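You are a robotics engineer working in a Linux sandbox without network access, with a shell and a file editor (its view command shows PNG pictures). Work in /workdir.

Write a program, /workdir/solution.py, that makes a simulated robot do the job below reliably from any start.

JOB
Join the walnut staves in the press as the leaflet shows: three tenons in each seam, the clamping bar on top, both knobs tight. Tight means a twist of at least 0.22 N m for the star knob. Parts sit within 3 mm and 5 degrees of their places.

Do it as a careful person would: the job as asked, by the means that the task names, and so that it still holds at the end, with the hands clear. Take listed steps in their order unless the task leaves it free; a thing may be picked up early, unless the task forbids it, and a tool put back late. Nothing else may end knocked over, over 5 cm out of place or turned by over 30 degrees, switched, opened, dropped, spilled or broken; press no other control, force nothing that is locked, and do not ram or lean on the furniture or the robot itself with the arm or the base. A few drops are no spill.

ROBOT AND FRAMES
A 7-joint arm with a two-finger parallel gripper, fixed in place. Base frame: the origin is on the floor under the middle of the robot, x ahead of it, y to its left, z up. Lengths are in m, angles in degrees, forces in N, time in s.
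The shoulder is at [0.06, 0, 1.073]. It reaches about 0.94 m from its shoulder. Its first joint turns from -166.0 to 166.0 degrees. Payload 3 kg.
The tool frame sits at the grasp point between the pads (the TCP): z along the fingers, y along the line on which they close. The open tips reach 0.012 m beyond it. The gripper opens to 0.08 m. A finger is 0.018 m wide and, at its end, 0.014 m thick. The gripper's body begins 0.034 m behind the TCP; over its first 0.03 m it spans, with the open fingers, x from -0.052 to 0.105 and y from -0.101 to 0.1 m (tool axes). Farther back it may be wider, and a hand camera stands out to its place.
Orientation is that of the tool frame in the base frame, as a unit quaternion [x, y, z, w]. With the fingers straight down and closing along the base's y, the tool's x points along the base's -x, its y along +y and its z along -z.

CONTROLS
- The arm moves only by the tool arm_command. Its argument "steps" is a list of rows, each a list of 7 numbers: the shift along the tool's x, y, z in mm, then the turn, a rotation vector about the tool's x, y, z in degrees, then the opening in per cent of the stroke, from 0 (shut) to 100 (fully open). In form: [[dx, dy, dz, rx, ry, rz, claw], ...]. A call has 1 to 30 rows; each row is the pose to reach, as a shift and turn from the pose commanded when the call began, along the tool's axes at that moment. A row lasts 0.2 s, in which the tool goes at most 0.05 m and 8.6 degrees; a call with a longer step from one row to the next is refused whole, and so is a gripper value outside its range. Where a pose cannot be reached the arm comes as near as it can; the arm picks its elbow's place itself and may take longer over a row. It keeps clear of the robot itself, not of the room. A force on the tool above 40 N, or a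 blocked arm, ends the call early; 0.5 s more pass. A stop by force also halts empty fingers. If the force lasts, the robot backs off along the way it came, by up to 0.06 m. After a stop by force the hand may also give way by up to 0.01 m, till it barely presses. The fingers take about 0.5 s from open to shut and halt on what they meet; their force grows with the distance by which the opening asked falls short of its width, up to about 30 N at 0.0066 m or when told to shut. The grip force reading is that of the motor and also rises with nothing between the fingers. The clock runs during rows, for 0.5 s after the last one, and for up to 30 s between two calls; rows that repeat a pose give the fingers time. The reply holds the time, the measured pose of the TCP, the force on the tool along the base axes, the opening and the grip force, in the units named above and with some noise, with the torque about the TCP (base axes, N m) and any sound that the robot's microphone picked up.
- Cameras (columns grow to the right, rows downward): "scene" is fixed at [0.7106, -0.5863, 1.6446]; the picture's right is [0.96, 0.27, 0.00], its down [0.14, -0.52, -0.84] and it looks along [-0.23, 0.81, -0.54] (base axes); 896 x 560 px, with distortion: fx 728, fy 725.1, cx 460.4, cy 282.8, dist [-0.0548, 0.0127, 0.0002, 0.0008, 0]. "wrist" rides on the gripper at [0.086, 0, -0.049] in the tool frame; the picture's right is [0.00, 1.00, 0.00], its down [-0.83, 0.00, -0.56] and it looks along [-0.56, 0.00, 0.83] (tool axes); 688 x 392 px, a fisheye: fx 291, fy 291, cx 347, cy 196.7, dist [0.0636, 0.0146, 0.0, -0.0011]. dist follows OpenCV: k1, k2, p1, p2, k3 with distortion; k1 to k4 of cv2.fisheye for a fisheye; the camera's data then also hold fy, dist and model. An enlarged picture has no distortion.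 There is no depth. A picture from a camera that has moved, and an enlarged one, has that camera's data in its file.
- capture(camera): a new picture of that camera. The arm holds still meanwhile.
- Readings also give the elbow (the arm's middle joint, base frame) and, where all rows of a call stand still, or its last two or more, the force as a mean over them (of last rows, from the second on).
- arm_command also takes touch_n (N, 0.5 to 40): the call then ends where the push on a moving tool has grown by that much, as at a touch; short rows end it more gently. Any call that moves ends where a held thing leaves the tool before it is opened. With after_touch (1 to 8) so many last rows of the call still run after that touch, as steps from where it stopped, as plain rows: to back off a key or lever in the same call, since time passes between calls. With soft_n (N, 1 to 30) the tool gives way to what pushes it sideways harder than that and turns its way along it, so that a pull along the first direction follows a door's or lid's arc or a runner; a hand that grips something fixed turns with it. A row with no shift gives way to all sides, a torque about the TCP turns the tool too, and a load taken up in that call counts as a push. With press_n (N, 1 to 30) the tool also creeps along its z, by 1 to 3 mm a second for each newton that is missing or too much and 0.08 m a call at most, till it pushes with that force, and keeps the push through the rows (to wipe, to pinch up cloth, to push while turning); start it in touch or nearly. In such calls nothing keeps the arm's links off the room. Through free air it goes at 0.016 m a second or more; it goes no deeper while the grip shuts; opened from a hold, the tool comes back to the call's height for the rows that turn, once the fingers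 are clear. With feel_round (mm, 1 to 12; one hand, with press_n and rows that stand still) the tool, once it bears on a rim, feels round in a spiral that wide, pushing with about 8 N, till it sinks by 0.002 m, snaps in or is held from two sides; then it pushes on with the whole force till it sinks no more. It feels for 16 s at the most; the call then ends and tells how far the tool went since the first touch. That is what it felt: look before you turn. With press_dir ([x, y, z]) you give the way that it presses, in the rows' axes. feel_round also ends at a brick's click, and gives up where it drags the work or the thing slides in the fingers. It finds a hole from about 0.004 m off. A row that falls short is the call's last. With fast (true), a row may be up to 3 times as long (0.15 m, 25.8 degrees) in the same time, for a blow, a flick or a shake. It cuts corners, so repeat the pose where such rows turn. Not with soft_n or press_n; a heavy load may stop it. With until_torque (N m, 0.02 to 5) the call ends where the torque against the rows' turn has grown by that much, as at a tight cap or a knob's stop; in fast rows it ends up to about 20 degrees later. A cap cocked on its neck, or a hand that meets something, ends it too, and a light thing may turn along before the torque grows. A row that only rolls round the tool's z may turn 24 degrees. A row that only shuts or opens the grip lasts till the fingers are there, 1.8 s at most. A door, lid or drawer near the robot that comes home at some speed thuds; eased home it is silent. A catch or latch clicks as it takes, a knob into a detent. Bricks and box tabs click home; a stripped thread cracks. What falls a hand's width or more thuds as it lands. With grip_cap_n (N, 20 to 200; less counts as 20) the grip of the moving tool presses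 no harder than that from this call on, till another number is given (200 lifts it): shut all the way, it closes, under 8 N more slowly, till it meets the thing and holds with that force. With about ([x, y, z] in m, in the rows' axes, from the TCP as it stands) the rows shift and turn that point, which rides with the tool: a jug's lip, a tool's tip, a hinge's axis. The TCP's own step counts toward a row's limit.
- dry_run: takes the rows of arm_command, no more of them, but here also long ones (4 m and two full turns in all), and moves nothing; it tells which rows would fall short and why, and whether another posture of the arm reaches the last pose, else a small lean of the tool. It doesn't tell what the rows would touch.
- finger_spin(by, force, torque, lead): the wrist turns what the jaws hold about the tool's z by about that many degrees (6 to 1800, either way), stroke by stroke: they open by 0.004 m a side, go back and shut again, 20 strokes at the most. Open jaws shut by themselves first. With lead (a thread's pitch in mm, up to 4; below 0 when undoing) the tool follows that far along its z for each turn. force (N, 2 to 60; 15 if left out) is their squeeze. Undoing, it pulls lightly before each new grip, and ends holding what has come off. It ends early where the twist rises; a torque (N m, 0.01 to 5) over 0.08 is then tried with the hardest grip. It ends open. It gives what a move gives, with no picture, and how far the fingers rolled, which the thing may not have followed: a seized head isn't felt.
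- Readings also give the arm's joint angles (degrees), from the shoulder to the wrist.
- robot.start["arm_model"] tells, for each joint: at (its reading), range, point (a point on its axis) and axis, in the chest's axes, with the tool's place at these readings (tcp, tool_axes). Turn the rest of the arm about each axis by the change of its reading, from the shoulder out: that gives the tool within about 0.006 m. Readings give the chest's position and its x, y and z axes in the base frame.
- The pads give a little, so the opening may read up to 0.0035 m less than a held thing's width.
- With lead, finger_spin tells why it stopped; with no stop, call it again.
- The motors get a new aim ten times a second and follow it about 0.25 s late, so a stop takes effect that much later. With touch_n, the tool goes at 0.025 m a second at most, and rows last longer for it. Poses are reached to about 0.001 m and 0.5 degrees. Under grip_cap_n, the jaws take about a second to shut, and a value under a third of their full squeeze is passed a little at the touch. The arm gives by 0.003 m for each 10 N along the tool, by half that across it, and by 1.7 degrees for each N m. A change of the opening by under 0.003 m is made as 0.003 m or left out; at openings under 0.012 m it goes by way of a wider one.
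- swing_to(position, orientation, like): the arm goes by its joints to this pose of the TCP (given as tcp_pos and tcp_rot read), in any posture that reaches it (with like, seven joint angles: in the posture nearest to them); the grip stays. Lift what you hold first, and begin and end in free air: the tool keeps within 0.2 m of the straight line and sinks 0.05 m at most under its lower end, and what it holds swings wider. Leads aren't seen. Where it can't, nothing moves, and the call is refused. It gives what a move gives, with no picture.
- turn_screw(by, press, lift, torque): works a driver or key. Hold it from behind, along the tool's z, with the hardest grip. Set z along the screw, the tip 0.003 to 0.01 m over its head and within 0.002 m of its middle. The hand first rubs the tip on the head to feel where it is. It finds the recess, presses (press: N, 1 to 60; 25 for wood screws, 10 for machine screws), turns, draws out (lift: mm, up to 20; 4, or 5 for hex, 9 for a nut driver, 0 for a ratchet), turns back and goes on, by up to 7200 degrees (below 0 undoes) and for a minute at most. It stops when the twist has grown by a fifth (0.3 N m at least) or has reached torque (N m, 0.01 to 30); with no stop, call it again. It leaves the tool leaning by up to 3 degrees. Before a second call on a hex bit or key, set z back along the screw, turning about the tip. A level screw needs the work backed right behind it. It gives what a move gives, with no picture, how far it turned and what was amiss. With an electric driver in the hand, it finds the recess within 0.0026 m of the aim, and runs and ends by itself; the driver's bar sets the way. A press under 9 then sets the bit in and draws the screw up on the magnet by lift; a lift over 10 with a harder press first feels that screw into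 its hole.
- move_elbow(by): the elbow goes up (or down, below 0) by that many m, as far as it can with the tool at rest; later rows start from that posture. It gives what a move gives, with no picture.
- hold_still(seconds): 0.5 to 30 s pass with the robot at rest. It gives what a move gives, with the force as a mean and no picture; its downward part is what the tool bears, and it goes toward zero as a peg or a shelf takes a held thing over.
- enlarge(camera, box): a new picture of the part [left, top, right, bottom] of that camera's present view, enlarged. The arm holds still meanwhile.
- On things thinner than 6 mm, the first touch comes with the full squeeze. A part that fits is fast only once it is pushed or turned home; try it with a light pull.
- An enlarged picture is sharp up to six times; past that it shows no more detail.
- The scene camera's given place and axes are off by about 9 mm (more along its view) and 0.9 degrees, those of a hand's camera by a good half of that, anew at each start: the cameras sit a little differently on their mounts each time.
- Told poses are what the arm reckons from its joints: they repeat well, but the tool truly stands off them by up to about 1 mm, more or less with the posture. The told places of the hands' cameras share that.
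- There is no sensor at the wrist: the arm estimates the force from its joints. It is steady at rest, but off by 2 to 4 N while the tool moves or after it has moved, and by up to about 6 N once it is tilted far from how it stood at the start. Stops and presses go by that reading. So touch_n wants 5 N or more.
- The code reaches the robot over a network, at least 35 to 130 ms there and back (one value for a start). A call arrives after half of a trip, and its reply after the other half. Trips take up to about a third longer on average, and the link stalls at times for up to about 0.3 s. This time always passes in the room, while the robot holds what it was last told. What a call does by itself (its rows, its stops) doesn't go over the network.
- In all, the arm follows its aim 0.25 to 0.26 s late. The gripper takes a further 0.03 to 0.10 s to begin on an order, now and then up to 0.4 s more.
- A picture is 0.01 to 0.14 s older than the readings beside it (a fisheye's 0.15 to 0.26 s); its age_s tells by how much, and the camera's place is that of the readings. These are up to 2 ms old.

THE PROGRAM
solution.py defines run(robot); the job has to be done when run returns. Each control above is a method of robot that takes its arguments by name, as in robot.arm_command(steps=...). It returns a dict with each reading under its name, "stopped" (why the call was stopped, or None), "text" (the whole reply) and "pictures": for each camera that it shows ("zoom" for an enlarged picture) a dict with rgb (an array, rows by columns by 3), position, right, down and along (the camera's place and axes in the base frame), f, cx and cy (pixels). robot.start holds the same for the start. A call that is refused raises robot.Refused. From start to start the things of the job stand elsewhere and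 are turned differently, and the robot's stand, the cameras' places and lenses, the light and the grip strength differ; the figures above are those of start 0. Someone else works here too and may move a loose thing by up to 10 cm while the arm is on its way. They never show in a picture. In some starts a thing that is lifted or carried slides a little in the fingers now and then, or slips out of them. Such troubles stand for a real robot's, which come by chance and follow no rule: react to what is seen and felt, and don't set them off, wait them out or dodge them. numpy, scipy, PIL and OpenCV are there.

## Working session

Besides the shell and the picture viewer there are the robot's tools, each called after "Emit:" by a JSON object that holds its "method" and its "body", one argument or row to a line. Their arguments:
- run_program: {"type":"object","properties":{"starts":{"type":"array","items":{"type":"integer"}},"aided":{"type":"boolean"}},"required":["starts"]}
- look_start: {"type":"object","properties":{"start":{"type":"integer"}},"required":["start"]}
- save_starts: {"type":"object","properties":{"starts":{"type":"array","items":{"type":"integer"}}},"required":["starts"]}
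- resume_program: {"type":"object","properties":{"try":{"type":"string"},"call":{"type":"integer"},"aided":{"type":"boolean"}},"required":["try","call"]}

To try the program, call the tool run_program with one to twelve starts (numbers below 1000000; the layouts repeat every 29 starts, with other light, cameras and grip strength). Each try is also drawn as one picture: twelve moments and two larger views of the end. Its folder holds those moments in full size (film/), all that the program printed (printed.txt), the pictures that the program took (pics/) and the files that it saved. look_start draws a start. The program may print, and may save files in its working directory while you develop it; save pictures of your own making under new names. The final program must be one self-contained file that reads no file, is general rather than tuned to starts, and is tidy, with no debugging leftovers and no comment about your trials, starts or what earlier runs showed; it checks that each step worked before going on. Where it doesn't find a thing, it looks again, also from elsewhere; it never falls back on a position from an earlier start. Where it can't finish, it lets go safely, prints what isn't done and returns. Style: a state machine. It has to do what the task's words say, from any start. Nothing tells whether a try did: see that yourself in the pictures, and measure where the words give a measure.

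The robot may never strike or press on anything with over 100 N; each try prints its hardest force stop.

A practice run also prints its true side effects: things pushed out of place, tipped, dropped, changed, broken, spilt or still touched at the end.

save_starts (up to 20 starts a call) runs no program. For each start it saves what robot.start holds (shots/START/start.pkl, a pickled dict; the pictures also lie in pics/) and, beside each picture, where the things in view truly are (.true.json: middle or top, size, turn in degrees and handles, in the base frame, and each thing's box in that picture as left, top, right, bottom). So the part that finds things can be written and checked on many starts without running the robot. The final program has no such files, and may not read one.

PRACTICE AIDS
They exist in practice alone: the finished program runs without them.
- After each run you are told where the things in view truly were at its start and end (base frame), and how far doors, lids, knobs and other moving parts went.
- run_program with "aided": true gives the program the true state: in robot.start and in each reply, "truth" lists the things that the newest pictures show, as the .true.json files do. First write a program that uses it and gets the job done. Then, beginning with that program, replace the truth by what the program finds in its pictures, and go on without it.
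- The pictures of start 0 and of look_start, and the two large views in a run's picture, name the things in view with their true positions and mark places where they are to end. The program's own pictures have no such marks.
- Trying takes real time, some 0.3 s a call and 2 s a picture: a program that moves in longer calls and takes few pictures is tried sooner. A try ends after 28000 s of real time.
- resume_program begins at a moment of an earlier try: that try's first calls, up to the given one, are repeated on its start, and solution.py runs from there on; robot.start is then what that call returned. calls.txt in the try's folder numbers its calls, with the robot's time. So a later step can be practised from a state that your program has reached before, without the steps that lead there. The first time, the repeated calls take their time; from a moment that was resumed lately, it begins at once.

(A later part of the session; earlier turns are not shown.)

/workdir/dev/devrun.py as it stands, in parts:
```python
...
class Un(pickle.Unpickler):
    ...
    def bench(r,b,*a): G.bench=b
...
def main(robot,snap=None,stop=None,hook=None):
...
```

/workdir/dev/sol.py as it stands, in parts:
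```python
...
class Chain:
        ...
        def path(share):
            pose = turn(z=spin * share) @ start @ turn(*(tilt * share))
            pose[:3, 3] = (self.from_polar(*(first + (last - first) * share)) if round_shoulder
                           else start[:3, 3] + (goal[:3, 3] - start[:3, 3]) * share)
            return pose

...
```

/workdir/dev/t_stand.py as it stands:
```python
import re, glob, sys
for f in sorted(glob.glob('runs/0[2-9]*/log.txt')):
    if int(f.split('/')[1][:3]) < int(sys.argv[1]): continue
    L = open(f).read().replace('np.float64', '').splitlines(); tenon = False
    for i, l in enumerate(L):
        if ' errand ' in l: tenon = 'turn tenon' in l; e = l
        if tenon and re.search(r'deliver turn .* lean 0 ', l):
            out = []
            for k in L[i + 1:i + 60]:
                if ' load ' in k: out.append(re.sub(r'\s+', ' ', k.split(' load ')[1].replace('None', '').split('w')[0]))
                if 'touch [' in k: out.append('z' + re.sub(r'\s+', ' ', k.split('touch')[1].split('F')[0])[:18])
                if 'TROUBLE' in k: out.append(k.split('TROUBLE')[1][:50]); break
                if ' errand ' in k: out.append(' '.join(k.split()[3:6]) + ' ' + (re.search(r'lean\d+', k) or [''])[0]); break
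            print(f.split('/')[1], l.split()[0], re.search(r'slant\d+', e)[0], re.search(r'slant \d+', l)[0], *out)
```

```bash
cd /workdir && python3 - <<'EOF'
import json, random
random.seed(5)
d = {}
for s in (192, 193, 195, 204, 208, 213, 191, 196, 205, 209):
    d[str(s)] = {str(k): [round(random.uniform(0.35, 0.95), 2), random.choice((0, 8, 15)), random.choice((0, 8, 15))] for k in (2, 5, 7)}
json.dump(d, open('dev/drops.json', 'w')); print(d)
EOF
cat > solution.py <<'EOF'
import sys; sys.path.insert(0,'/workdir/dev')
def run(robot):
    import devrun; devrun.main(robot,stop=lambda job,name: job.troubles>=14 or (job.bench and len(job.bench.built)>=8 and name=='choose'))
EOF
```

```text
{'192': {'2': [0.72, 15, 8], '5': [0.83, 15, 15], '7': [0.9, 0, 8]}, '193': {'2': [0.82, 0, 15], '5': [0.38, 0, 0], '7': [0.57, 0, 8]}, '195': {'2': [0.68, 15, 0], '5': [0.36, 0, 8], '7': [0.52, 8, 0]}, '204': {'2': [0.81, 0, 0], '5': [0.72, 8, 0], '7': [0.43, 0, 0]}, '208': {'2': [0.81, 0, 0], '5': [0.52, 0, 15], '7': [0.88, 15, 0]}, '213': {'2': [0.46, 15, 0], '5': [0.93, 8, 8], '7': [0.36, 8, 0]}, '191': {'2': [0.91, 8, 0], '5': [0.55, 15, 15], '7': [0.35, 15, 15]}, '196': {'2': [0.55, 8, 8], '5': [0.84, 8, 15], '7': [0.54, 8, 8]}, '205': {'2': [0.77, 0, 8], '5': [0.94, 0, 15], '7': [0.56, 8, 0]}, '209': {'2': [0.68, 8, 8], '5': [0.58, 0, 8], '7': [0.38, 0, 15]}}
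```

Emit:
{"method": "run_program", "body": {
  "starts": [192,193,195,204,208,213,191,196,205,209]
}}

```text
start 192: the program ran to its end; ended at 2115 s after 1040 calls; force stops 0; side effects: none; picture: runs/047_start192/film.png
truly, at the start (base frame, m): outer walnut stave middle [0.469, 0.316, 0.768], turned -174.0 degrees; small loose tenon middle [0.454, -0.292, 0.772], turned -107.0 degrees; small loose tenon middle [0.5, -0.305, 0.772], turned -107.0 degrees; small loose tenon middle [0.546, -0.319, 0.772], turned -107.0 degrees; inner walnut stave middle [0.5, 0.49, 0.768], turned 156.0 degrees; small loose tenon middle [0.441, -0.332, 0.772], turned -107.0 degrees; small loose tenon middle [0.487, -0.346, 0.772], turned -107.0 degrees; small loose tenon middle [0.533, -0.36, 0.772], turned -107.0 degrees; inner walnut stave middle [0.538, -0.19, 0.768], turned -6.0 degrees; small loose tenon middle [0.429, -0.372, 0.772], turned -107.0 degrees; small loose tenon middle [0.475, -0.386, 0.772], turned -107.0 degrees; small loose tenon middle [0.521, -0.4, 0.772], turned -107.0 degrees; outer walnut stave middle [0.507, 0.388, 0.768], turned 0.0 degrees; maple clamping bar middle [0.464, 0.075, 0.751], turned -88.0 degrees; star knob middle [0.396, 0.246, 0.751], turned -51.0 degrees; star knob middle [0.373, 0.104, 0.751], turned -113.0 degrees
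truly, at the end (base frame, m): outer walnut stave middle [0.562, 0.06, 0.786], turned 90.0 degrees; small loose tenon middle [0.454, -0.292, 0.772], turned -107.0 degrees; small loose tenon middle [0.5, -0.305, 0.772], turned -107.0 degrees; small loose tenon middle [0.546, -0.319, 0.772], turned -107.0 degrees; inner walnut stave middle [0.5, 0.49, 0.768], turned 156.0 degrees; small loose tenon middle [0.563, -0.042, 0.869], turned -90.0 degrees; small loose tenon middle [0.563, 0.058, 0.869], turned -90.0 degrees; inner walnut stave middle [0.562, 0.059, 0.842], turned -90.0 degrees; outer walnut stave middle [0.507, 0.388, 0.768], turned 0.0 degrees; maple clamping bar middle [0.72, -0.218, 0.751], turned -90.0 degrees; star knob middle [0.396, 0.246, 0.751], turned -51.0 degrees; star knob middle [0.373, 0.104, 0.751], turned -113.0 degrees; tenon holder middle [0.487, -0.346, 0.752], turned -107.0 degrees; extractor switch middle [0.563, -0.69, 0.991], turned to -25.0 degrees (shut -25.0, open 25.0)
truly, parts that move: extractor switch turns from -25 (shut) to 25 (open) degrees: -25 at the start, -25 to -25 on the way, -25 at the end
Trouble in state carry: the tenon has left the fingers
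Trouble in state grasp: the fingers missed the tenon
Trouble in state carry: the tenon has left the fingers
Trouble in state carry: the tenon has left the fingers
Trouble in state carry: the arm was stopped: stopped in row 7: the held thing left the tool; the commanded pose is now the measured one
stopped on purpose
real 1728s, of that in calls 1438s, 1040 calls
sim time 2115.0

start 193: the program ran to its end; ended at 1223 s after 598 calls; force stops 0; side effects: none; picture: runs/047_start193/film.png
truly, at the start (base frame, m): outer walnut stave middle [0.591, 0.302, 0.768], turned -8.0 degrees; small loose tenon middle [0.6, -0.254, 0.772], turned -124.0 degrees; small loose tenon middle [0.64, -0.281, 0.772], turned -124.0 degrees; small loose tenon middle [0.68, -0.308, 0.772], turned -124.0 degrees; inner walnut stave middle [0.583, 0.551, 0.768], turned -14.0 degrees; small loose tenon middle [0.577, -0.289, 0.772], turned -124.0 degrees; small loose tenon middle [0.616, -0.316, 0.772], turned -124.0 degrees; small loose tenon middle [0.656, -0.343, 0.772], turned -124.0 degrees; inner walnut stave middle [0.575, -0.181, 0.768], turned -4.0 degrees; small loose tenon middle [0.553, -0.323, 0.772], turned -124.0 degrees; small loose tenon middle [0.593, -0.35, 0.772], turned -124.0 degrees; small loose tenon middle [0.632, -0.377, 0.772], turned -124.0 degrees; outer walnut stave middle [0.575, 0.409, 0.768], turned 3.0 degrees; maple clamping bar middle [0.682, 0.059, 0.751], turned -91.0 degrees; star knob middle [0.508, -0.033, 0.751], turned 127.0 degrees; star knob middle [0.493, 0.053, 0.751], turned 80.0 degrees
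truly, at the end (base frame, m): outer walnut stave middle [0.612, 0.06, 0.786], turned -90.0 degrees; small loose tenon middle [0.6, -0.254, 0.772], turned -124.0 degrees; small loose tenon middle [0.64, -0.281, 0.772], turned -124.0 degrees; small loose tenon middle [0.68, -0.308, 0.772], turned -124.0 degrees; inner walnut stave middle [0.583, 0.551, 0.768], turned -14.0 degrees; small loose tenon middle [0.612, -0.039, 0.869], turned -90.0 degrees; small loose tenon middle [0.612, 0.061, 0.869], turned -90.0 degrees; small loose tenon middle [0.612, 0.161, 0.869], turned -90.0 degrees; inner walnut stave middle [0.612, 0.061, 0.842], turned -90.0 degrees; outer walnut stave middle [0.575, 0.409, 0.768], turned 3.0 degrees; maple clamping bar middle [0.803, -0.058, 0.751], turned 90.0 degrees; star knob middle [0.508, -0.033, 0.751], turned 127.0 degrees; star knob middle [0.493, 0.052, 0.751], turned 80.0 degrees; tenon holder middle [0.616, -0.316, 0.752], turned -124.0 degrees
Trouble in state carry: the tenon has left the fingers
Trouble in state carry: the tenon has left the fingers
Trouble in state carry: the arm was stopped: stopped in row 17: the held thing left the tool; the commanded pose is now the measured one
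stopped on purpose
real 1093s, of that in calls 888s, 598 calls
sim time 1222.6

start 195: the program ran to its end; ended at 1219 s after 619 calls; force stops 0; side effects: none; picture: runs/047_start195/film.png
truly, at the start (base frame, m): outer walnut stave middle [0.555, 0.265, 0.768], turned 170.0 degrees; small loose tenon middle [0.61, -0.297, 0.772], turned -103.0 degrees; small loose tenon middle [0.657, -0.308, 0.772], turned -103.0 degrees; small loose tenon middle [0.703, -0.319, 0.772], turned -103.0 degrees; inner walnut stave middle [0.591, 0.507, 0.768], turned -164.0 degrees; small loose tenon middle [0.6, -0.338, 0.772], turned -103.0 degrees; small loose tenon middle [0.647, -0.349, 0.772], turned -103.0 degrees; small loose tenon middle [0.694, -0.36, 0.772], turned -103.0 degrees; inner walnut stave middle [0.583, -0.231, 0.768], turned -1.0 degrees; small loose tenon middle [0.59, -0.378, 0.772], turned -103.0 degrees; small loose tenon middle [0.637, -0.39, 0.772], turned -103.0 degrees; small loose tenon middle [0.684, -0.401, 0.772], turned -103.0 degrees; outer walnut stave middle [0.549, 0.367, 0.768], turned -3.0 degrees; maple clamping bar middle [0.511, -0.004, 0.751], turned -86.0 degrees; star knob middle [0.435, 0.053, 0.751], turned 138.0 degrees; star knob middle [0.44, -0.143, 0.751], turned 73.0 degrees
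truly, at the end (base frame, m): outer walnut stave middle [0.612, 0.01, 0.786], turned 90.0 degrees; small loose tenon middle [0.61, -0.297, 0.772], turned -103.0 degrees; small loose tenon middle [0.657, -0.308, 0.772], turned -103.0 degrees; small loose tenon middle [0.703, -0.319, 0.772], turned -103.0 degrees; inner walnut stave middle [0.591, 0.507, 0.768], turned -164.0 degrees; small loose tenon middle [0.612, -0.092, 0.869], turned 90.0 degrees; small loose tenon middle [0.613, 0.008, 0.869], turned -90.0 degrees; small loose tenon middle [0.613, 0.109, 0.869], turned -90.0 degrees; inner walnut stave middle [0.613, 0.009, 0.842], turned 90.0 degrees; outer walnut stave middle [0.549, 0.367, 0.768], turned -3.0 degrees; maple clamping bar middle [0.801, -0.108, 0.751], turned -90.0 degrees; star knob middle [0.435, 0.053, 0.751], turned 138.0 degrees; star knob middle [0.44, -0.143, 0.751], turned 73.0 degrees; tenon holder middle [0.647, -0.349, 0.752], turned -103.0 degrees
Trouble in state carry: the tenon has left the fingers
Trouble in state carry: the tenon has left the fingers
Trouble in state carry: the arm was stopped: stopped in row 18: the held thing left the tool; the commanded pose is now the measured one
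Trouble in state carry: the arm was stopped: stopped in row 3: the held thing left the tool; the commanded pose is now the measured one
Trouble in state carry: the tenon has left the fingers
stopped on purpose
real 1068s, of that in calls 863s, 619 calls
sim time 1219.0

start 204: the program ran to its end; ended at 1314 s after 654 calls; force stops 0; side effects: none; picture: runs/047_start204/film.png
truly, at the start (base frame, m): outer walnut stave middle [0.503, 0.344, 0.768], turned -2.0 degrees; small loose tenon middle [0.531, -0.336, 0.772], turned -55.0 degrees; small loose tenon middle [0.571, -0.308, 0.772], turned -55.0 degrees; small loose tenon middle [0.61, -0.281, 0.772], turned -55.0 degrees; inner walnut stave middle [0.545, 0.509, 0.768], turned -13.0 degrees; small loose tenon middle [0.555, -0.37, 0.772], turned -55.0 degrees; small loose tenon middle [0.595, -0.343, 0.772], turned -55.0 degrees; small loose tenon middle [0.634, -0.315, 0.772], turned -55.0 degrees; inner walnut stave middle [0.627, -0.209, 0.768], turned 0.0 degrees; small loose tenon middle [0.58, -0.405, 0.772], turned -55.0 degrees; small loose tenon middle [0.619, -0.377, 0.772], turned -55.0 degrees; small loose tenon middle [0.658, -0.35, 0.772], turned -55.0 degrees; outer walnut stave middle [0.49, 0.418, 0.768], turned 5.0 degrees; maple clamping bar middle [0.467, 0.081, 0.751], turned -91.0 degrees; star knob middle [0.4, 0.216, 0.751], turned -140.0 degrees; star knob middle [0.375, 0.033, 0.751], turned -55.0 degrees
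truly, at the end (base frame, m): outer walnut stave middle [0.562, 0.06, 0.786], turned -90.0 degrees; inner walnut stave middle [0.562, 0.058, 0.842], turned -90.0 degrees; small loose tenon middle [0.562, 0.159, 0.869], turned 90.0 degrees; small loose tenon middle [0.562, 0.058, 0.869], turned -90.0 degrees; small loose tenon middle [0.563, -0.042, 0.869], turned -90.0 degrees; inner walnut stave middle [0.627, -0.209, 0.768], turned 0.0 degrees; small loose tenon middle [0.58, -0.405, 0.772], turned -55.0 degrees; small loose tenon middle [0.619, -0.377, 0.772], turned -55.0 degrees; small loose tenon middle [0.658, -0.35, 0.772], turned -55.0 degrees; maple clamping bar middle [0.456, -0.18, 0.751], turned -90.0 degrees; star knob middle [0.4, 0.216, 0.751], turned -140.0 degrees; star knob middle [0.375, 0.033, 0.751], turned -55.0 degrees; tenon holder middle [0.595, -0.343, 0.752], turned -55.0 degrees; extractor switch middle [0.563, -0.69, 0.991], turned to -25.0 degrees (shut -25.0, open 25.0)
truly, parts that move: extractor switch turns from -25 (shut) to 25 (open) degrees: -25 at the start, -25 to -25 on the way, -25 at the end
Trouble in state carry: the tenon has left the fingers
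Trouble in state carry: the tenon has left the fingers
Trouble in state carry: the arm was stopped: stopped in row 12: the held thing left the tool; the commanded pose is now the measured one
Trouble in state carry: the tenon has left the fingers
stopped on purpose
real 1090s, of that in calls 894s, 654 calls
sim time 1314.0

start 208: the program ran to its end; ended at 1262 s after 653 calls; force stops 1, the hardest at 40 N; side effects: none; picture: runs/047_start208/film.png
truly, at the start (base frame, m): outer walnut stave middle [0.485, 0.262, 0.768], turned -2.0 degrees; small loose tenon middle [0.535, -0.277, 0.772], turned -103.0 degrees; small loose tenon middle [0.581, -0.288, 0.772], turned -103.0 degrees; small loose tenon middle [0.628, -0.299, 0.772], turned -103.0 degrees; inner walnut stave middle [0.541, 0.484, 0.768], turned -21.0 degrees; small loose tenon middle [0.525, -0.318, 0.772], turned -103.0 degrees; small loose tenon middle [0.572, -0.329, 0.772], turned -103.0 degrees; small loose tenon middle [0.618, -0.34, 0.772], turned -103.0 degrees; inner walnut stave middle [0.47, -0.215, 0.768], turned -2.0 degrees; small loose tenon middle [0.515, -0.359, 0.772], turned -103.0 degrees; small loose tenon middle [0.562, -0.37, 0.772], turned -103.0 degrees; small loose tenon middle [0.609, -0.381, 0.772], turned -103.0 degrees; outer walnut stave middle [0.525, 0.344, 0.768], turned 6.0 degrees; maple clamping bar middle [0.472, 0.028, 0.751], turned -88.0 degrees; star knob middle [0.371, 0.057, 0.751], turned -173.0 degrees; star knob middle [0.398, -0.141, 0.751], turned 24.0 degrees
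truly, at the end (base frame, m): outer walnut stave middle [0.562, 0.009, 0.786], turned -90.0 degrees; small loose tenon middle [0.535, -0.277, 0.772], turned -103.0 degrees; small loose tenon middle [0.581, -0.288, 0.772], turned -103.0 degrees; small loose tenon middle [0.628, -0.299, 0.772], turned -103.0 degrees; inner walnut stave middle [0.541, 0.484, 0.768], turned -21.0 degrees; small loose tenon middle [0.562, -0.091, 0.869], turned 90.0 degrees; small loose tenon middle [0.562, 0.011, 0.869], turned -90.0 degrees; small loose tenon middle [0.563, 0.11, 0.869], turned -90.0 degrees; inner walnut stave middle [0.562, 0.01, 0.842], turned 90.0 degrees; outer walnut stave middle [0.525, 0.344, 0.768], turned 6.0 degrees; maple clamping bar middle [0.722, -0.108, 0.751], turned -90.0 degrees; star knob middle [0.449, 0.089, 0.751], turned -173.0 degrees; star knob middle [0.398, -0.141, 0.751], turned 24.0 degrees; tenon holder middle [0.572, -0.329, 0.752], turned -103.0 degrees; extractor switch middle [0.563, -0.74, 0.991], turned to -25.0 degrees (shut -25.0, open 25.0)
truly, parts that move: extractor switch turns from -25 (shut) to 25 (open) degrees: -25 at the start, -25 to -25 on the way, -25 at the end
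Trouble in state carry: the tenon has left the fingers
Trouble in state carry: the tenon has left the fingers
Trouble in state carry: the arm was stopped: stopped in row 3: the held thing left the tool; the commanded pose is now the measured one
Trouble in state carry: the tenon has left the fingers
stopped on purpose
real 1103s, of that in calls 896s, 653 calls
sim time 1261.8

start 213: the program ran to its end; ended at 1186 s after 579 calls; force stops 0; side effects: none; picture: runs/047_start213/film.png
truly, at the start (base frame, m): outer walnut stave middle [0.643, 0.333, 0.768], turned -1.0 degrees; small loose tenon middle [0.673, -0.283, 0.772], turned -104.0 degrees; small loose tenon middle [0.72, -0.295, 0.772], turned -104.0 degrees; small loose tenon middle [0.767, -0.306, 0.772], turned -104.0 degrees; inner walnut stave middle [0.637, 0.533, 0.768], turned -160.0 degrees; small loose tenon middle [0.663, -0.324, 0.772], turned -104.0 degrees; small loose tenon middle [0.71, -0.335, 0.772], turned -104.0 degrees; small loose tenon middle [0.757, -0.347, 0.772], turned -104.0 degrees; inner walnut stave middle [0.642, -0.206, 0.768], turned -2.0 degrees; small loose tenon middle [0.653, -0.365, 0.772], turned -104.0 degrees; small loose tenon middle [0.7, -0.376, 0.772], turned -104.0 degrees; small loose tenon middle [0.747, -0.388, 0.772], turned -104.0 degrees; outer walnut stave middle [0.616, 0.422, 0.768], turned 5.0 degrees; maple clamping bar middle [0.556, 0.078, 0.751], turned -92.0 degrees; star knob middle [0.47, 0.16, 0.751], turned -40.0 degrees; star knob middle [0.544, -0.353, 0.751], turned -142.0 degrees
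truly, at the end (base frame, m): outer walnut stave middle [0.662, 0.061, 0.786], turned -90.0 degrees; small loose tenon middle [0.673, -0.283, 0.772], turned -104.0 degrees; small loose tenon middle [0.72, -0.295, 0.772], turned -104.0 degrees; small loose tenon middle [0.767, -0.306, 0.772], turned -104.0 degrees; inner walnut stave middle [0.662, 0.061, 0.842], turned 90.0 degrees; inner walnut stave middle [0.642, -0.206, 0.768], turned -2.0 degrees; outer walnut stave middle [0.616, 0.422, 0.768], turned 5.0 degrees; maple clamping bar middle [0.521, 0.097, 0.751], turned -92.0 degrees; star knob middle [0.544, -0.353, 0.751], turned -142.0 degrees; tenon holder middle [0.71, -0.335, 0.752], turned -104.0 degrees; extractor switch middle [0.663, -0.69, 0.991], turned to -25.0 degrees (shut -25.0, open 25.0)
truly, parts that move: extractor switch turns from -25 (shut) to 25 (open) degrees: -25 at the start, -25 to -25 on the way, -25 at the end
Trouble in state carry: the tenon has left the fingers
Trouble in state carry: the tenon has left the fingers
Trouble in state carry: the tenon has left the fingers
stopped on purpose
real 1057s, of that in calls 868s, 579 calls
sim time 1186.3

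start 191: the program ran to its end; ended at 1827 s after 943 calls; force stops 0; side effects: pn tenon5 on the floor; picture: runs/047_start191/film.png
truly, at the start (base frame, m): outer walnut stave middle [0.236, 0.623, 0.768], turned 45.0 degrees; small loose tenon middle [0.609, 0.145, 0.772], turned -51.0 degrees; small loose tenon middle [0.646, 0.175, 0.772], turned -51.0 degrees; small loose tenon middle [0.684, 0.206, 0.772], turned -51.0 degrees; inner walnut stave middle [0.089, 0.753, 0.768], turned 28.0 degrees; small loose tenon middle [0.635, 0.113, 0.772], turned -51.0 degrees; small loose tenon middle [0.673, 0.143, 0.772], turned -51.0 degrees; small loose tenon middle [0.71, 0.173, 0.772], turned -51.0 degrees; inner walnut stave middle [0.62, 0.269, 0.768], turned 48.0 degrees; small loose tenon middle [0.662, 0.08, 0.772], turned -51.0 degrees; small loose tenon middle [0.699, 0.11, 0.772], turned -51.0 degrees; small loose tenon middle [0.736, 0.14, 0.772], turned -51.0 degrees; outer walnut stave middle [0.207, 0.695, 0.768], turned 44.0 degrees; maple clamping bar middle [0.348, 0.414, 0.751], turned -46.0 degrees; star knob middle [0.242, 0.414, 0.751], turned 110.0 degrees; star knob middle [0.515, 0.1, 0.751], turned 55.0 degrees
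truly, at the end (base frame, m): outer walnut stave middle [0.461, 0.475, 0.786], turned -45.0 degrees; small loose tenon middle [0.609, 0.145, 0.772], turned -51.0 degrees; small loose tenon middle [0.646, 0.176, 0.772], turned -51.0 degrees; small loose tenon middle [0.533, 0.404, 0.869], turned -45.0 degrees; inner walnut stave middle [0.461, 0.475, 0.842], turned -45.0 degrees; small loose tenon middle [0.461, 0.474, 0.869], turned -45.0 degrees; small loose tenon middle [0.39, 0.546, 0.869], turned 135.0 degrees; inner walnut stave middle [0.62, 0.269, 0.768], turned 48.0 degrees; outer walnut stave middle [0.207, 0.695, 0.768], turned 44.0 degrees; maple clamping bar middle [0.335, 0.399, 0.751], turned -46.0 degrees; star knob middle [0.242, 0.414, 0.751], turned 110.0 degrees; star knob middle [0.515, 0.1, 0.751], turned 55.0 degrees; leaflet middle [0.416, 0.895, 0.873], turned -43.0 degrees
Trouble in state carry: the tenon has left the fingers
Trouble in state carry: the arm was stopped: stopped in row 4: the held thing left the tool; the commanded pose is now the measured one
Trouble in state carry: the tenon has left the fingers
Trouble in state carry: the tenon has left the fingers
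stopped on purpose
real 1485s, of that in calls 1189s, 943 calls
sim time 1826.9

start 196: the program ran to its end; ended at 1043 s after 490 calls; force stops 0; side effects: pn tenon5 on the floor; picture: runs/047_start196/film.png
truly, at the start (base frame, m): outer walnut stave middle [0.72, -0.121, 0.768], turned -42.0 degrees; small loose tenon middle [0.334, -0.614, 0.772], turned -128.0 degrees; small loose tenon middle [0.373, -0.644, 0.772], turned -128.0 degrees; small loose tenon middle [0.411, -0.673, 0.772], turned -128.0 degrees; inner walnut stave middle [0.871, 0.03, 0.768], turned 132.0 degrees; small loose tenon middle [0.309, -0.648, 0.772], turned -128.0 degrees; small loose tenon middle [0.347, -0.677, 0.772], turned -128.0 degrees; small loose tenon middle [0.385, -0.706, 0.772], turned -128.0 degrees; inner walnut stave middle [0.601, -0.48, 0.768], turned 47.0 degrees; small loose tenon middle [0.283, -0.681, 0.772], turned -128.0 degrees; small loose tenon middle [0.321, -0.71, 0.772], turned -128.0 degrees; small loose tenon middle [0.359, -0.739, 0.772], turned -128.0 degrees; outer walnut stave middle [0.815, -0.068, 0.768], turned -64.0 degrees; maple clamping bar middle [0.522, -0.265, 0.751], turned -137.0 degrees; star knob middle [0.357, -0.333, 0.751], turned 20.0 degrees; star knob middle [0.294, -0.398, 0.751], turned 164.0 degrees
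truly, at the end (base frame, m): outer walnut stave middle [0.581, -0.355, 0.786], turned -135.0 degrees; small loose tenon middle [0.35, -0.363, 0.744], turned -131.0 degrees; inner walnut stave middle [0.871, 0.03, 0.768], turned 132.0 degrees; small loose tenon middle [0.653, -0.284, 0.869], turned 45.0 degrees; small loose tenon middle [0.582, -0.354, 0.869], turned -135.0 degrees; small loose tenon middle [-0.107, -0.386, 0.004], turned -71.0 degrees; inner walnut stave middle [0.582, -0.355, 0.842], turned 45.0 degrees; small loose tenon middle [0.511, -0.426, 0.869], turned 45.0 degrees; small loose tenon middle [0.321, -0.71, 0.772], turned -128.0 degrees; outer walnut stave middle [0.815, -0.068, 0.768], turned -64.0 degrees; maple clamping bar middle [0.336, -0.445, 0.751], turned 45.0 degrees; star knob middle [0.357, -0.333, 0.751], turned 20.0 degrees; star knob middle [0.294, -0.398, 0.751], turned 164.0 degrees; tenon holder middle [0.347, -0.677, 0.752], turned -128.0 degrees; extractor switch middle [0.052, -0.886, 0.991], turned to -25.0 degrees (shut -25.0, open 25.0)
truly, parts that move: extractor switch turns from -25 (shut) to 25 (open) degrees: -25 at the start, -25 to -25 on the way, -25 at the end
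Trouble in state carry: the tenon has left the fingers
Trouble in state carry: the tenon has left the fingers
Trouble in state carry: the tenon has left the fingers
stopped on purpose
real 936s, of that in calls 742s, 490 calls
sim time 1042.5

start 205: the program ran to its end; ended at 1175 s after 569 calls; force stops 0; side effects: none; picture: runs/047_start205/film.png
truly, at the start (base frame, m): outer walnut stave middle [0.146, 0.58, 0.768], turned -130.0 degrees; small loose tenon middle [0.595, 0.166, 0.772], turned -41.0 degrees; small loose tenon middle [0.626, 0.202, 0.772], turned -41.0 degrees; small loose tenon middle [0.658, 0.239, 0.772], turned -41.0 degrees; inner walnut stave middle [0.033, 0.674, 0.768], turned 51.0 degrees; small loose tenon middle [0.627, 0.139, 0.772], turned -41.0 degrees; small loose tenon middle [0.658, 0.175, 0.772], turned -41.0 degrees; small loose tenon middle [0.689, 0.211, 0.772], turned -41.0 degrees; inner walnut stave middle [0.558, 0.25, 0.768], turned 43.0 degrees; small loose tenon middle [0.659, 0.111, 0.772], turned -41.0 degrees; small loose tenon middle [0.69, 0.147, 0.772], turned -41.0 degrees; small loose tenon middle [0.721, 0.184, 0.772], turned -41.0 degrees; outer walnut stave middle [0.099, 0.631, 0.768], turned 46.0 degrees; maple clamping bar middle [0.288, 0.35, 0.751], turned -48.0 degrees; star knob middle [0.17, 0.355, 0.751], turned 113.0 degrees; star knob middle [0.488, 0.079, 0.751], turned -58.0 degrees
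truly, at the end (base frame, m): outer walnut stave middle [0.356, 0.44, 0.786], turned 135.0 degrees; inner walnut stave middle [0.356, 0.44, 0.842], turned -45.0 degrees; small loose tenon middle [0.285, 0.511, 0.869], turned 135.0 degrees; small loose tenon middle [0.356, 0.44, 0.869], turned -45.0 degrees; small loose tenon middle [0.428, 0.152, 0.744], turned -167.0 degrees; inner walnut stave middle [0.558, 0.25, 0.768], turned 43.0 degrees; small loose tenon middle [0.426, 0.37, 0.869], turned 136.0 degrees; small loose tenon middle [0.69, 0.147, 0.772], turned -41.0 degrees; small loose tenon middle [0.721, 0.184, 0.772], turned -41.0 degrees; outer walnut stave middle [0.099, 0.631, 0.768], turned 46.0 degrees; maple clamping bar middle [0.279, 0.311, 0.751], turned -48.0 degrees; star knob middle [0.17, 0.355, 0.751], turned 113.0 degrees; star knob middle [0.488, 0.079, 0.751], turned -58.0 degrees; tenon holder middle [0.658, 0.175, 0.752], turned -41.0 degrees
Trouble in state carry: the tenon has left the fingers
Trouble in state carry: the tenon has left the fingers
Trouble in state carry: the arm was stopped: stopped in row 4: the held thing left the tool; the commanded pose is now the measured one
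Trouble in state carry: the tenon has left the fingers
stopped on purpose
real 1047s, of that in calls 866s, 569 calls
sim time 1175.2

start 209: the program ran to its end; ended at 1160 s after 613 calls; force stops 0; side effects: none; picture: runs/047_start209/film.png
truly, at the start (base frame, m): outer walnut stave middle [0.062, 0.65, 0.768], turned 49.0 degrees; small loose tenon middle [0.375, 0.191, 0.772], turned -42.0 degrees; small loose tenon middle [0.407, 0.226, 0.772], turned -42.0 degrees; small loose tenon middle [0.439, 0.262, 0.772], turned -42.0 degrees; inner walnut stave middle [-0.075, 0.819, 0.768], turned -117.0 degrees; small loose tenon middle [0.406, 0.163, 0.772], turned -42.0 degrees; small loose tenon middle [0.438, 0.198, 0.772], turned -42.0 degrees; small loose tenon middle [0.47, 0.234, 0.772], turned -42.0 degrees; inner walnut stave middle [0.68, 0.189, 0.768], turned -140.0 degrees; small loose tenon middle [0.438, 0.135, 0.772], turned -42.0 degrees; small loose tenon middle [0.47, 0.17, 0.772], turned -42.0 degrees; small loose tenon middle [0.502, 0.206, 0.772], turned -42.0 degrees; outer walnut stave middle [0.005, 0.719, 0.768], turned 46.0 degrees; maple clamping bar middle [0.197, 0.456, 0.751], turned -45.0 degrees; star knob middle [0.22, 0.346, 0.751], turned -57.0 degrees; star knob middle [0.144, 0.396, 0.751], turned -124.0 degrees
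truly, at the end (base frame, m): outer walnut stave middle [0.284, 0.511, 0.786], turned -45.0 degrees; inner walnut stave middle [-0.075, 0.819, 0.768], turned -117.0 degrees; small loose tenon middle [0.213, 0.582, 0.869], turned 135.0 degrees; small loose tenon middle [0.285, 0.511, 0.869], turned -45.0 degrees; small loose tenon middle [0.356, 0.439, 0.869], turned 135.0 degrees; inner walnut stave middle [0.285, 0.511, 0.842], turned -45.0 degrees; small loose tenon middle [0.438, 0.135, 0.772], turned -42.0 degrees; small loose tenon middle [0.47, 0.17, 0.772], turned -42.0 degrees; small loose tenon middle [0.502, 0.206, 0.772], turned -42.0 degrees; outer walnut stave middle [0.005, 0.719, 0.768], turned 46.0 degrees; maple clamping bar middle [0.505, 0.558, 0.751], turned 135.0 degrees; star knob middle [0.22, 0.346, 0.751], turned -58.0 degrees; star knob middle [0.144, 0.396, 0.751], turned -124.0 degrees; tenon holder middle [0.438, 0.198, 0.752], turned -42.0 degrees; extractor switch middle [0.816, -0.019, 0.991], turned to -25.0 degrees (shut -25.0, open 25.0)
truly, parts that move: extractor switch turns from -25 (shut) to 25 (open) degrees: -25 at the start, -25 to -25 on the way, -25 at the end
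Trouble in state carry: the tenon has left the fingers
Trouble in state carry: the tenon has left the fingers
Trouble in state carry: the tenon has left the fingers
stopped on purpose
real 1054s, of that in calls 886s, 613 calls
sim time 1159.5
```

```bash
cd /workdir && cp dev/solution_044.py solution.py; echo '{}' > dev/drops.json; python3 dev/t_stand.py 47; for r in runs/047_*; do echo "$r: $(grep 'errand turn\|errand drag\|DROP\|TROUBLE\|errand seat tenon.*lean[1-9]' $r/log.txt | sed 's/.*DROP.*/\n   DROP/; s/.*errand \(\w*\) .*\(slant[0-9]*\).*/\1-\2/; s/.*TROUBLE \(\w*\) \(.\{1,24\}\).*/[\1 \2]/' | tr '\n' ' ')"; done
```

```text
047_start191 [349 slant22 slant 68  [-0.16 0.91 2.06 -0.01 -0.17 0. ] [ 0.94 98. ]  z [ 0.1 -0.1 -0.4 - seat tenon Face lean0
047_start192 [243 slant22 slant 66  [ 0.19 0.62 -1.07 -3.26 3.1 -0.09] [ 0.47 70. ]  z [ 5. -0.4 -3. 0.1 seat tenon Face lean0
047_start192 [976 slant22 slant 68  [ 0.05 1.1 2.22 -0.07 -0.14 0. ] [ 1. 88.]  z [ 1. -0.6 0.5 0.1 seat tenon Face lean0
047_start193 [455 slant22 slant 68  [-0.42 0.73 0.51 -0. -1.27 0. ] [ 0.46 95. ]  z [ 0.2 -0.2 -0.3 - seat tenon Face lean0
047_start195 [160 slant22 slant 68  [ 0.06 0.28 1.26 -0.27 -0.19 0. ] [ 0.43 87. ]  z [ 0.4 0.4 0.1 -0. seat tenon Face lean0
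047_start204 [323 slant22 slant 68  [-0.03 2.74 1.78 -0.18 -0.32 0. ] [ 1. 89.]  z [ 0.5 -0. -0.4 0. seat tenon Face lean0
047_start204 [444 slant22 slant 68  [-0.03 1.68 1.21 -0.33 -0.35 0. ] [ 0.93 92. ]  z [ 0.3 0.1 -0.4 0. seat tenon Face lean0
047_start205 [408 slant22 slant 68  [0.09 0.52 1.46 0.74 0.4 0. ] [ 0.57 92. ]  z [ 0.3 0.1 0.3 -0. seat tenon Face lean0
047_start208 [178 slant22 slant 69  [-0.09 0.07 0.3 1.26 -0.13 -0. ] [ 0.45 98. ]  z [ 0.1 0. -0.1 -0. seat tenon Face lean0
047_start208 [398 slant22 slant 68  [ 0.03 -0.77 0.79 0.24 0.33 0. ] [ 0.59 98. ]  z [ 0.7 -0.1 0.6 0. seat tenon Face lean0
047_start209 [184 slant22 slant 68  [ 0. 0.49 1.12 0.21 -1.91 -0. ] [ 0.53 100. ]  z [ 0.5 0.2 0.2 0.2 seat tenon Face lean0
047_start213 [521 slant22 slant 69  [-0.02 0.1 1.07 0.83 0.83 0.01] [ 0.58 98. ]  z [ 0. 0.1 -0.5 0.3 seat tenon Face lean0
runs/047_start191:     DROP [carry the tenon has left the f] turn-slant0 turn-slant22 [carry the arm was stopped: sto] turn-slant0 turn-slant14 turn-slant8 turn-slant22     DROP [carry the tenon has left the f]     DROP [carry the tenon has left the f] turn-slant22 
runs/047_start192:     DROP [carry the tenon has left the f] turn-slant8 [grasp the fingers missed the t] turn-slant0 turn-slant22     DROP [carry the tenon has left the f] turn-slant0 turn-slant0 turn-slant0 turn-slant0 turn-slant0 turn-slant0 turn-slant0 turn-slant0 turn-slant22     DROP [carry the tenon has left the f] turn-slant6 turn-slant0 turn-slant0 turn-slant0 turn-slant0 turn-slant0 turn-slant0 turn-slant0 turn-slant0 turn-slant0 [carry the arm was stopped: sto] turn-slant11 turn-slant22 
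runs/047_start193:     DROP [carry the tenon has left the f] turn-slant2 turn-slant22     DROP [carry the tenon has left the f] turn-slant6 turn-slant7 turn-slant6 turn-slant22 turn-slant22 [carry the arm was stopped: sto] 
runs/047_start195:     DROP [carry the tenon has left the f] turn-slant22     DROP [carry the tenon has left the f] turn-slant0 turn-slant0 [carry the arm was stopped: sto] turn-slant6 turn-slant22 [carry the arm was stopped: sto]     DROP [carry the tenon has left the f] turn-slant22 
runs/047_start196:     DROP [carry the tenon has left the f]     DROP [carry the tenon has left the f] turn-slant8 turn-slant22     DROP [carry the tenon has left the f] 
runs/047_start204:     DROP [carry the tenon has left the f]     DROP [carry the tenon has left the f] turn-slant0 turn-slant22 [carry the arm was stopped: sto] drag-slant0 turn-slant27 turn-slant22     DROP [carry the tenon has left the f] turn-slant1 turn-slant22 
runs/047_start205:     DROP [carry the tenon has left the f]     DROP [carry the tenon has left the f] turn-slant0 turn-slant5 [carry the arm was stopped: sto] turn-slant9 turn-slant22     DROP [carry the tenon has left the f] 
runs/047_start208:     DROP [carry the tenon has left the f] turn-slant0 turn-slant22     DROP [carry the tenon has left the f] drag-slant0 drag-slant0 turn-slant5 turn-slant22 [carry the arm was stopped: sto]     DROP [carry the tenon has left the f] turn-slant0 turn-slant22 
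runs/047_start209:     DROP [carry the tenon has left the f] turn-slant0 turn-slant22     DROP [carry the tenon has left the f] turn-slant8 turn-slant22     DROP [carry the tenon has left the f] turn-slant10 turn-slant8 turn-slant22 
runs/047_start213:     DROP [carry the tenon has left the f] turn-slant5 turn-slant22     DROP [carry the tenon has left the f] turn-slant5 turn-slant22     DROP [carry the tenon has left the f] turn-slant0 turn-slant22 
```

```bash
cd /workdir && W=140 dev/lg 047_start208 0 9999 'passed its limit' ; n=$(dev/lg 047_start208 0 9999 'passed its limit' | sed 's/^\[\([0-9]*\).*/\1/'); W=150 dev/lg 047_start208 $((n-8)) $((n+3)); echo ---192; W=130 dev/lg 047_start192 330 620 'errand|deliver' | head -24; echo ---191; W=150 dev/lg 047_start191 380 9999 'DROP|TROUBLE|errand|fallen|heard: [^N]|deliver turn' | head -40; echo ---196;  W=150 dev/lg 047_start196 0 9999 'DROP|TROUBLE|errand turn|fallen|heard: [^N]|deliver turn'
```

```text
[174 372s] stop: stopped in row 30: the force on the tool passed its limit at 40 N (the readings are from after the stop); the commanded pos
[169 355s] confirm True [-119.8 -142.1 -14.5 70.3 68.7 71.8] 0.99
[169 355s] choose
[169 355s] errand turn tenon Edge at [-119.8 -142.1 -13.5 70.3 68.7 71.8] lean90 o-0 slant22 l0 sw0 m1.0 cost1.0 -> False
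[169 355s] approach
[173 365s] confirm True [-119.7 -141.9 -14.7 69.2 69.6 69.5] 0.94
[173 365s] grasp
[174 372s] stop: stopped in row 30: the force on the tool passed its limit at 40 N (the readings are from after the stop); the commanded pose is now t
[174 372s] touch [-1.4 -0.5 -4.2 -0.1 0.2 -0.4] F [1.6, 0.0, 2.3] w 0.0346
[176 374s] lift
[177 376s] check_load
---192
[332 672s] deliver seat [0 0 112 0 0 0] lean 0 slant 0 sw 0.0 miny -135.0
[341 692s] errand seat tenon Face at [419.5 -27.7 35.5 -0.3 0 162.7] lean0 o0 slant0 l0 sw0 m1.0 cost0.0 -> [-100 0 131.2 0 0 0]
[349 711s] deliver seat [-100 0 131.2 0 0 0] lean 0 slant 1 sw 0.0 miny -135.0
[387 777s] errand turn tenon Edge at [-61.4 -109.2 -14.1 20 116.7 116.7] lean90 o-0 slant0 l0 sw0 m1.0 cost0.0 -> False
[396 801s] deliver turn [60.2 -140.1 -14 69.3 -69.3 -69.3] lean 90 slant 1 sw 0.0 miny -140.2
[410 832s] errand turn tenon Edge at [97.1 -140.1 -14 69.1 69.4 69.5] lean90 o-0 slant0 l0 sw0 m1.0 cost0.0 -> False
[418 846s] deliver turn [60.2 -140.1 -14 69.3 -69.3 -69.3] lean 90 slant 1 sw 0.0 miny -140.1
[432 878s] errand turn tenon Edge at [98.9 -139.8 -14 69.3 69.2 69.2] lean90 o-0 slant0 l0 sw0 m1.0 cost0.0 -> False
[441 895s] deliver turn [60.2 -140.1 -14 69.3 -69.3 -69.3] lean 90 slant 1 sw 0.0 miny -140.2
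[456 930s] errand turn tenon Edge at [97.8 -139.7 -14 69.3 69.2 69.2] lean90 o-0 slant0 l0 sw0 m1.0 cost0.0 -> False
[464 945s] deliver turn [60.2 -140.1 -14 69.3 -69.3 -69.3] lean 90 slant 1 sw 0.0 miny -140.2
[478 978s] errand turn tenon Edge at [58.9 -140.1 -14 69.5 -69 -69] lean90 o-0 slant0 l0 sw0 m1.0 cost0.0 -> False
[488 999s] deliver turn [60.2 -140.1 -14 69.3 -69.3 -69.3] lean 90 slant 1 sw 0.0 miny -140.2
[501 1026s] errand turn tenon Edge at [57.8 -140.1 -14 69.3 -69.3 -69.2] lean90 o-0 slant0 l0 sw0 m1.0 cost0.0 -> False
[510 1046s] deliver turn [60.2 -140.1 -14 69.3 -69.3 -69.3] lean 90 slant 1 sw 0.0 miny -140.2
[523 1073s] errand turn tenon Edge at [97.9 -140.1 -14 69.4 69 69] lean90 o-0 slant0 l0 sw0 m1.0 cost0.0 -> False
[532 1089s] deliver turn [60.2 -140.1 -14 69.3 -69.3 -69.3] lean 90 slant 1 sw 0.0 miny -140.3
[546 1121s] errand turn tenon Edge at [97.5 -140.3 -14 69.1 69.5 69.6] lean90 o-0 slant0 l0 sw0 m1.0 cost0.0 -> False
[556 1139s] deliver turn [60.2 -140.1 -14 69.3 -69.3 -69.3] lean 90 slant 0 sw 0.0 miny -140.2
[570 1171s] errand turn tenon Edge at [60 -139.8 -12.9 69.2 -69.5 -69.5] lean90 o0 slant22 l0 sw0 m1.0 cost1.0 -> False
[581 1195s] deliver turn [99.7 -140.4 -11 -127.1 127.4 0] lean 180 slant 69 sw 0.0 joints miny 0
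[605 1234s] errand seat tenon Face at [99.8 -139.7 22 -0.1 0 75.8] lean0 o0 slant0 l0 sw0 m1.0 cost0.0 -> [-100 0 131.2 0 0 0]
[612 1247s] deliver seat [-100 0 131.2 0 0 0] lean 0 slant 1 sw 0.0 miny -135.0
---191
[402 796s] errand seat tenon Face at [420.2 -137.4 35.4 -0.1 -0.1 174] lean0 o0 slant0 l0 sw0 m1.0 cost0.0 -> [100 0 75.2 0 0 180]
[440 859s] errand seat inner stave Face at [-459.6 -66.3 37.6 0.2 0.3 73.5] lean0 o0 slant0 l0 sw0 m1.0 cost0.0 -> [0 0 112 0 0 0]
[460 902s] errand seat tenon Face at [389 -38.2 35.6 -0.2 -0.1 173.5] lean0 o0 slant0 l0 sw0 m1.0 cost0.0 -> [-100 0 131.2 0 0 0]
[473 933s] DROP tenon [114.3 -133.6 138.3 2.1 -23.4 -80.7] 1
[474 935s] stop: heard: thud F [1.1, -1.2, -0.7] w 0.0373 at [115.3 -134.8 136.2]
[480 946s] TROUBLE carry the tenon has left the fingers
[508 987s] fallen tenon [37.1 -141.3 6.2] None
[514 1002s] fallen tenon [99.5 -143.1 7.1] None
[521 1018s] fallen tenon [-213.2 -132.1 7.3] None
[547 1062s] fallen tenon [37.1 -141.3 6.2] None
[553 1076s] fallen tenon [-50.6 -138.7 7.8] None
[559 1090s] fallen tenon [99.5 -143.1 7.1] None
[587 1143s] fallen tenon [-32.3 -141.9 8.7] None
[595 1162s] fallen tenon [37.1 -141.3 6.2] None
[601 1176s] fallen tenon [99.5 -143.1 7.1] None
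[601 1176s] errand seat tenon Face at [383.7 -85.3 35.6 -0.4 -0.2 173.5] lean0 o0 slant0 l0 sw0 m1.0 cost0.0 -> [-100 0 131.2 0 0 0]
[620 1220s] errand seat tenon Face at [377.6 -132 35.4 -0.4 -0.2 173.6] lean0 o0 slant0 l0 sw0 m1.0 cost0.0 -> [0 0 131.2 0 0 180]
[638 1256s] errand seat tenon Face at [345.9 -32.9 35.5 -0.4 -0.2 174.1] lean0 o0 slant0 l0 sw0 m1.0 cost0.0 -> [100 0 131.2 0 0 180]
[648 1277s] DROP tenon [334.1 -169.2 102.6 23.4 20.5 171.9] 1
[653 1287s] TROUBLE carry the tenon has left the fingers
[681 1330s] fallen tenon [32.8 -143.2 7.4] None
[687 1343s] fallen tenon [99.3 -141.7 6.6] None
[693 1358s] fallen tenon [305.3 -169.6 -13.7] (array([295.6, -149.6, -14.8, 24.6, -113.8, -114]), 90, (0.96))
[720 1406s] fallen tenon [32.8 -143.2 7.4] None
[726 1419s] fallen tenon [99.3 -141.7 6.6] None
[733 1433s] fallen tenon [-72.7 -137.8 7.6] None
[761 1478s] fallen tenon [-95.2 -141.5 8.6] None
[767 1493s] fallen tenon [32.8 -143.2 7.4] None
[775 1513s] fallen tenon [99.3 -141.7 6.6] None
[775 1513s] errand turn tenon Edge at [295.6 -149.6 -14 24.6 -113.8 -114] lean90 o0 slant22 l0 sw0 m0.3 cost2.0 -> False
[784 1533s] deliver turn [321.7 -179.6 -11 -176.1 -36.8 -0.1] lean 180 slant 68 sw 0.0 joints miny 0
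[808 1573s] errand seat tenon Face at [322.7 -179.1 22 0.1 0 -162.6] lean0 o0 slant0 l0 sw0 m1.0 cost0.0 -> [100 0 131.2 0 0 180]
[850 1647s] fallen tenon [42.5 -141.8 5.7] None
[857 1664s] fallen tenon [-214.3 -131.2 5.9] None
[863 1677s] fallen tenon [147.7 -136.4 7.4] None
[890 1725s] fallen tenon [43.2 -142.5 8.9] None
[897 1739s] fallen tenon [-62.1 -139 8.7] None
[903 1752s] fallen tenon [-191 -31.5 3] None
[931 1800s] fallen tenon [-96.6 -141.2 6.7] None
[937 1814s] fallen tenon [43.2 -142.5 8.9] None
---196
[123 290s] DROP tenon [179.1 -135 106.2 7.7 -7.4 3.6] 1
[128 299s] TROUBLE carry the tenon has left the fingers
[154 344s] fallen tenon [168.2 -153.6 -14.2] (array([167.8, -137.9, -13.4, -13.9, 124.6, 125.3]), 90, (0.97))
[230 524s] DROP tenon [-101 -121.1 167.3 8.4 -14.9 -0.1] 1
[231 526s] stop: heard: thud F [0.7, 1.6, -1.3] w 0.0374 at [-99.8 -120.9 164.2]
[235 532s] TROUBLE carry the tenon has left the fingers
[263 579s] fallen tenon [-61.2 -107.5 -15.1] (array([-84.2, -105.6, -13.3, 72.7, -70.3, -79.7]), 90, (0.94))
[263 579s] errand turn tenon Edge at [-84.2 -105.6 -13 72.7 -70.3 -79.7] lean90 o0 slant8 l0 sw0 m1.0 cost0.0 -> False
[273 606s] deliver turn [-86.9 -162.2 -14 89.9 -5.3 -5.3] lean 90 slant 1 sw 0.0 miny -142.6
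[287 637s] errand turn tenon Edge at [-83.2 -122 -14 6.4 124.3 124.2] lean90 o0 slant22 l0 sw25 m1.0 cost1.0 -> False
[300 665s] deliver turn [-65.1 -143 -11 -179.8 8.7 0] lean 180 slant 69 sw 0.0 joints miny 0
[369 804s] DROP tenon [249.6 -134 133.1 1 -12.4 -82.7] 1
[370 806s] stop: heard: thud F [1.1, -1.1, -0.7] w 0.0374 at [249.9 -134.8 130.3]
[374 815s] TROUBLE carry the tenon has left the fingers
[439 931s] fallen tenon [80.8 -21.1 22.9] None
[446 949s] fallen tenon [52.6 -119.4 7.2] None
[455 970s] fallen tenon [-29.1 -11.3 11.7] (array([-52.5, -4.8, 12.7, 69.3, -69.2, -69.2]), 90, (0.93))
```

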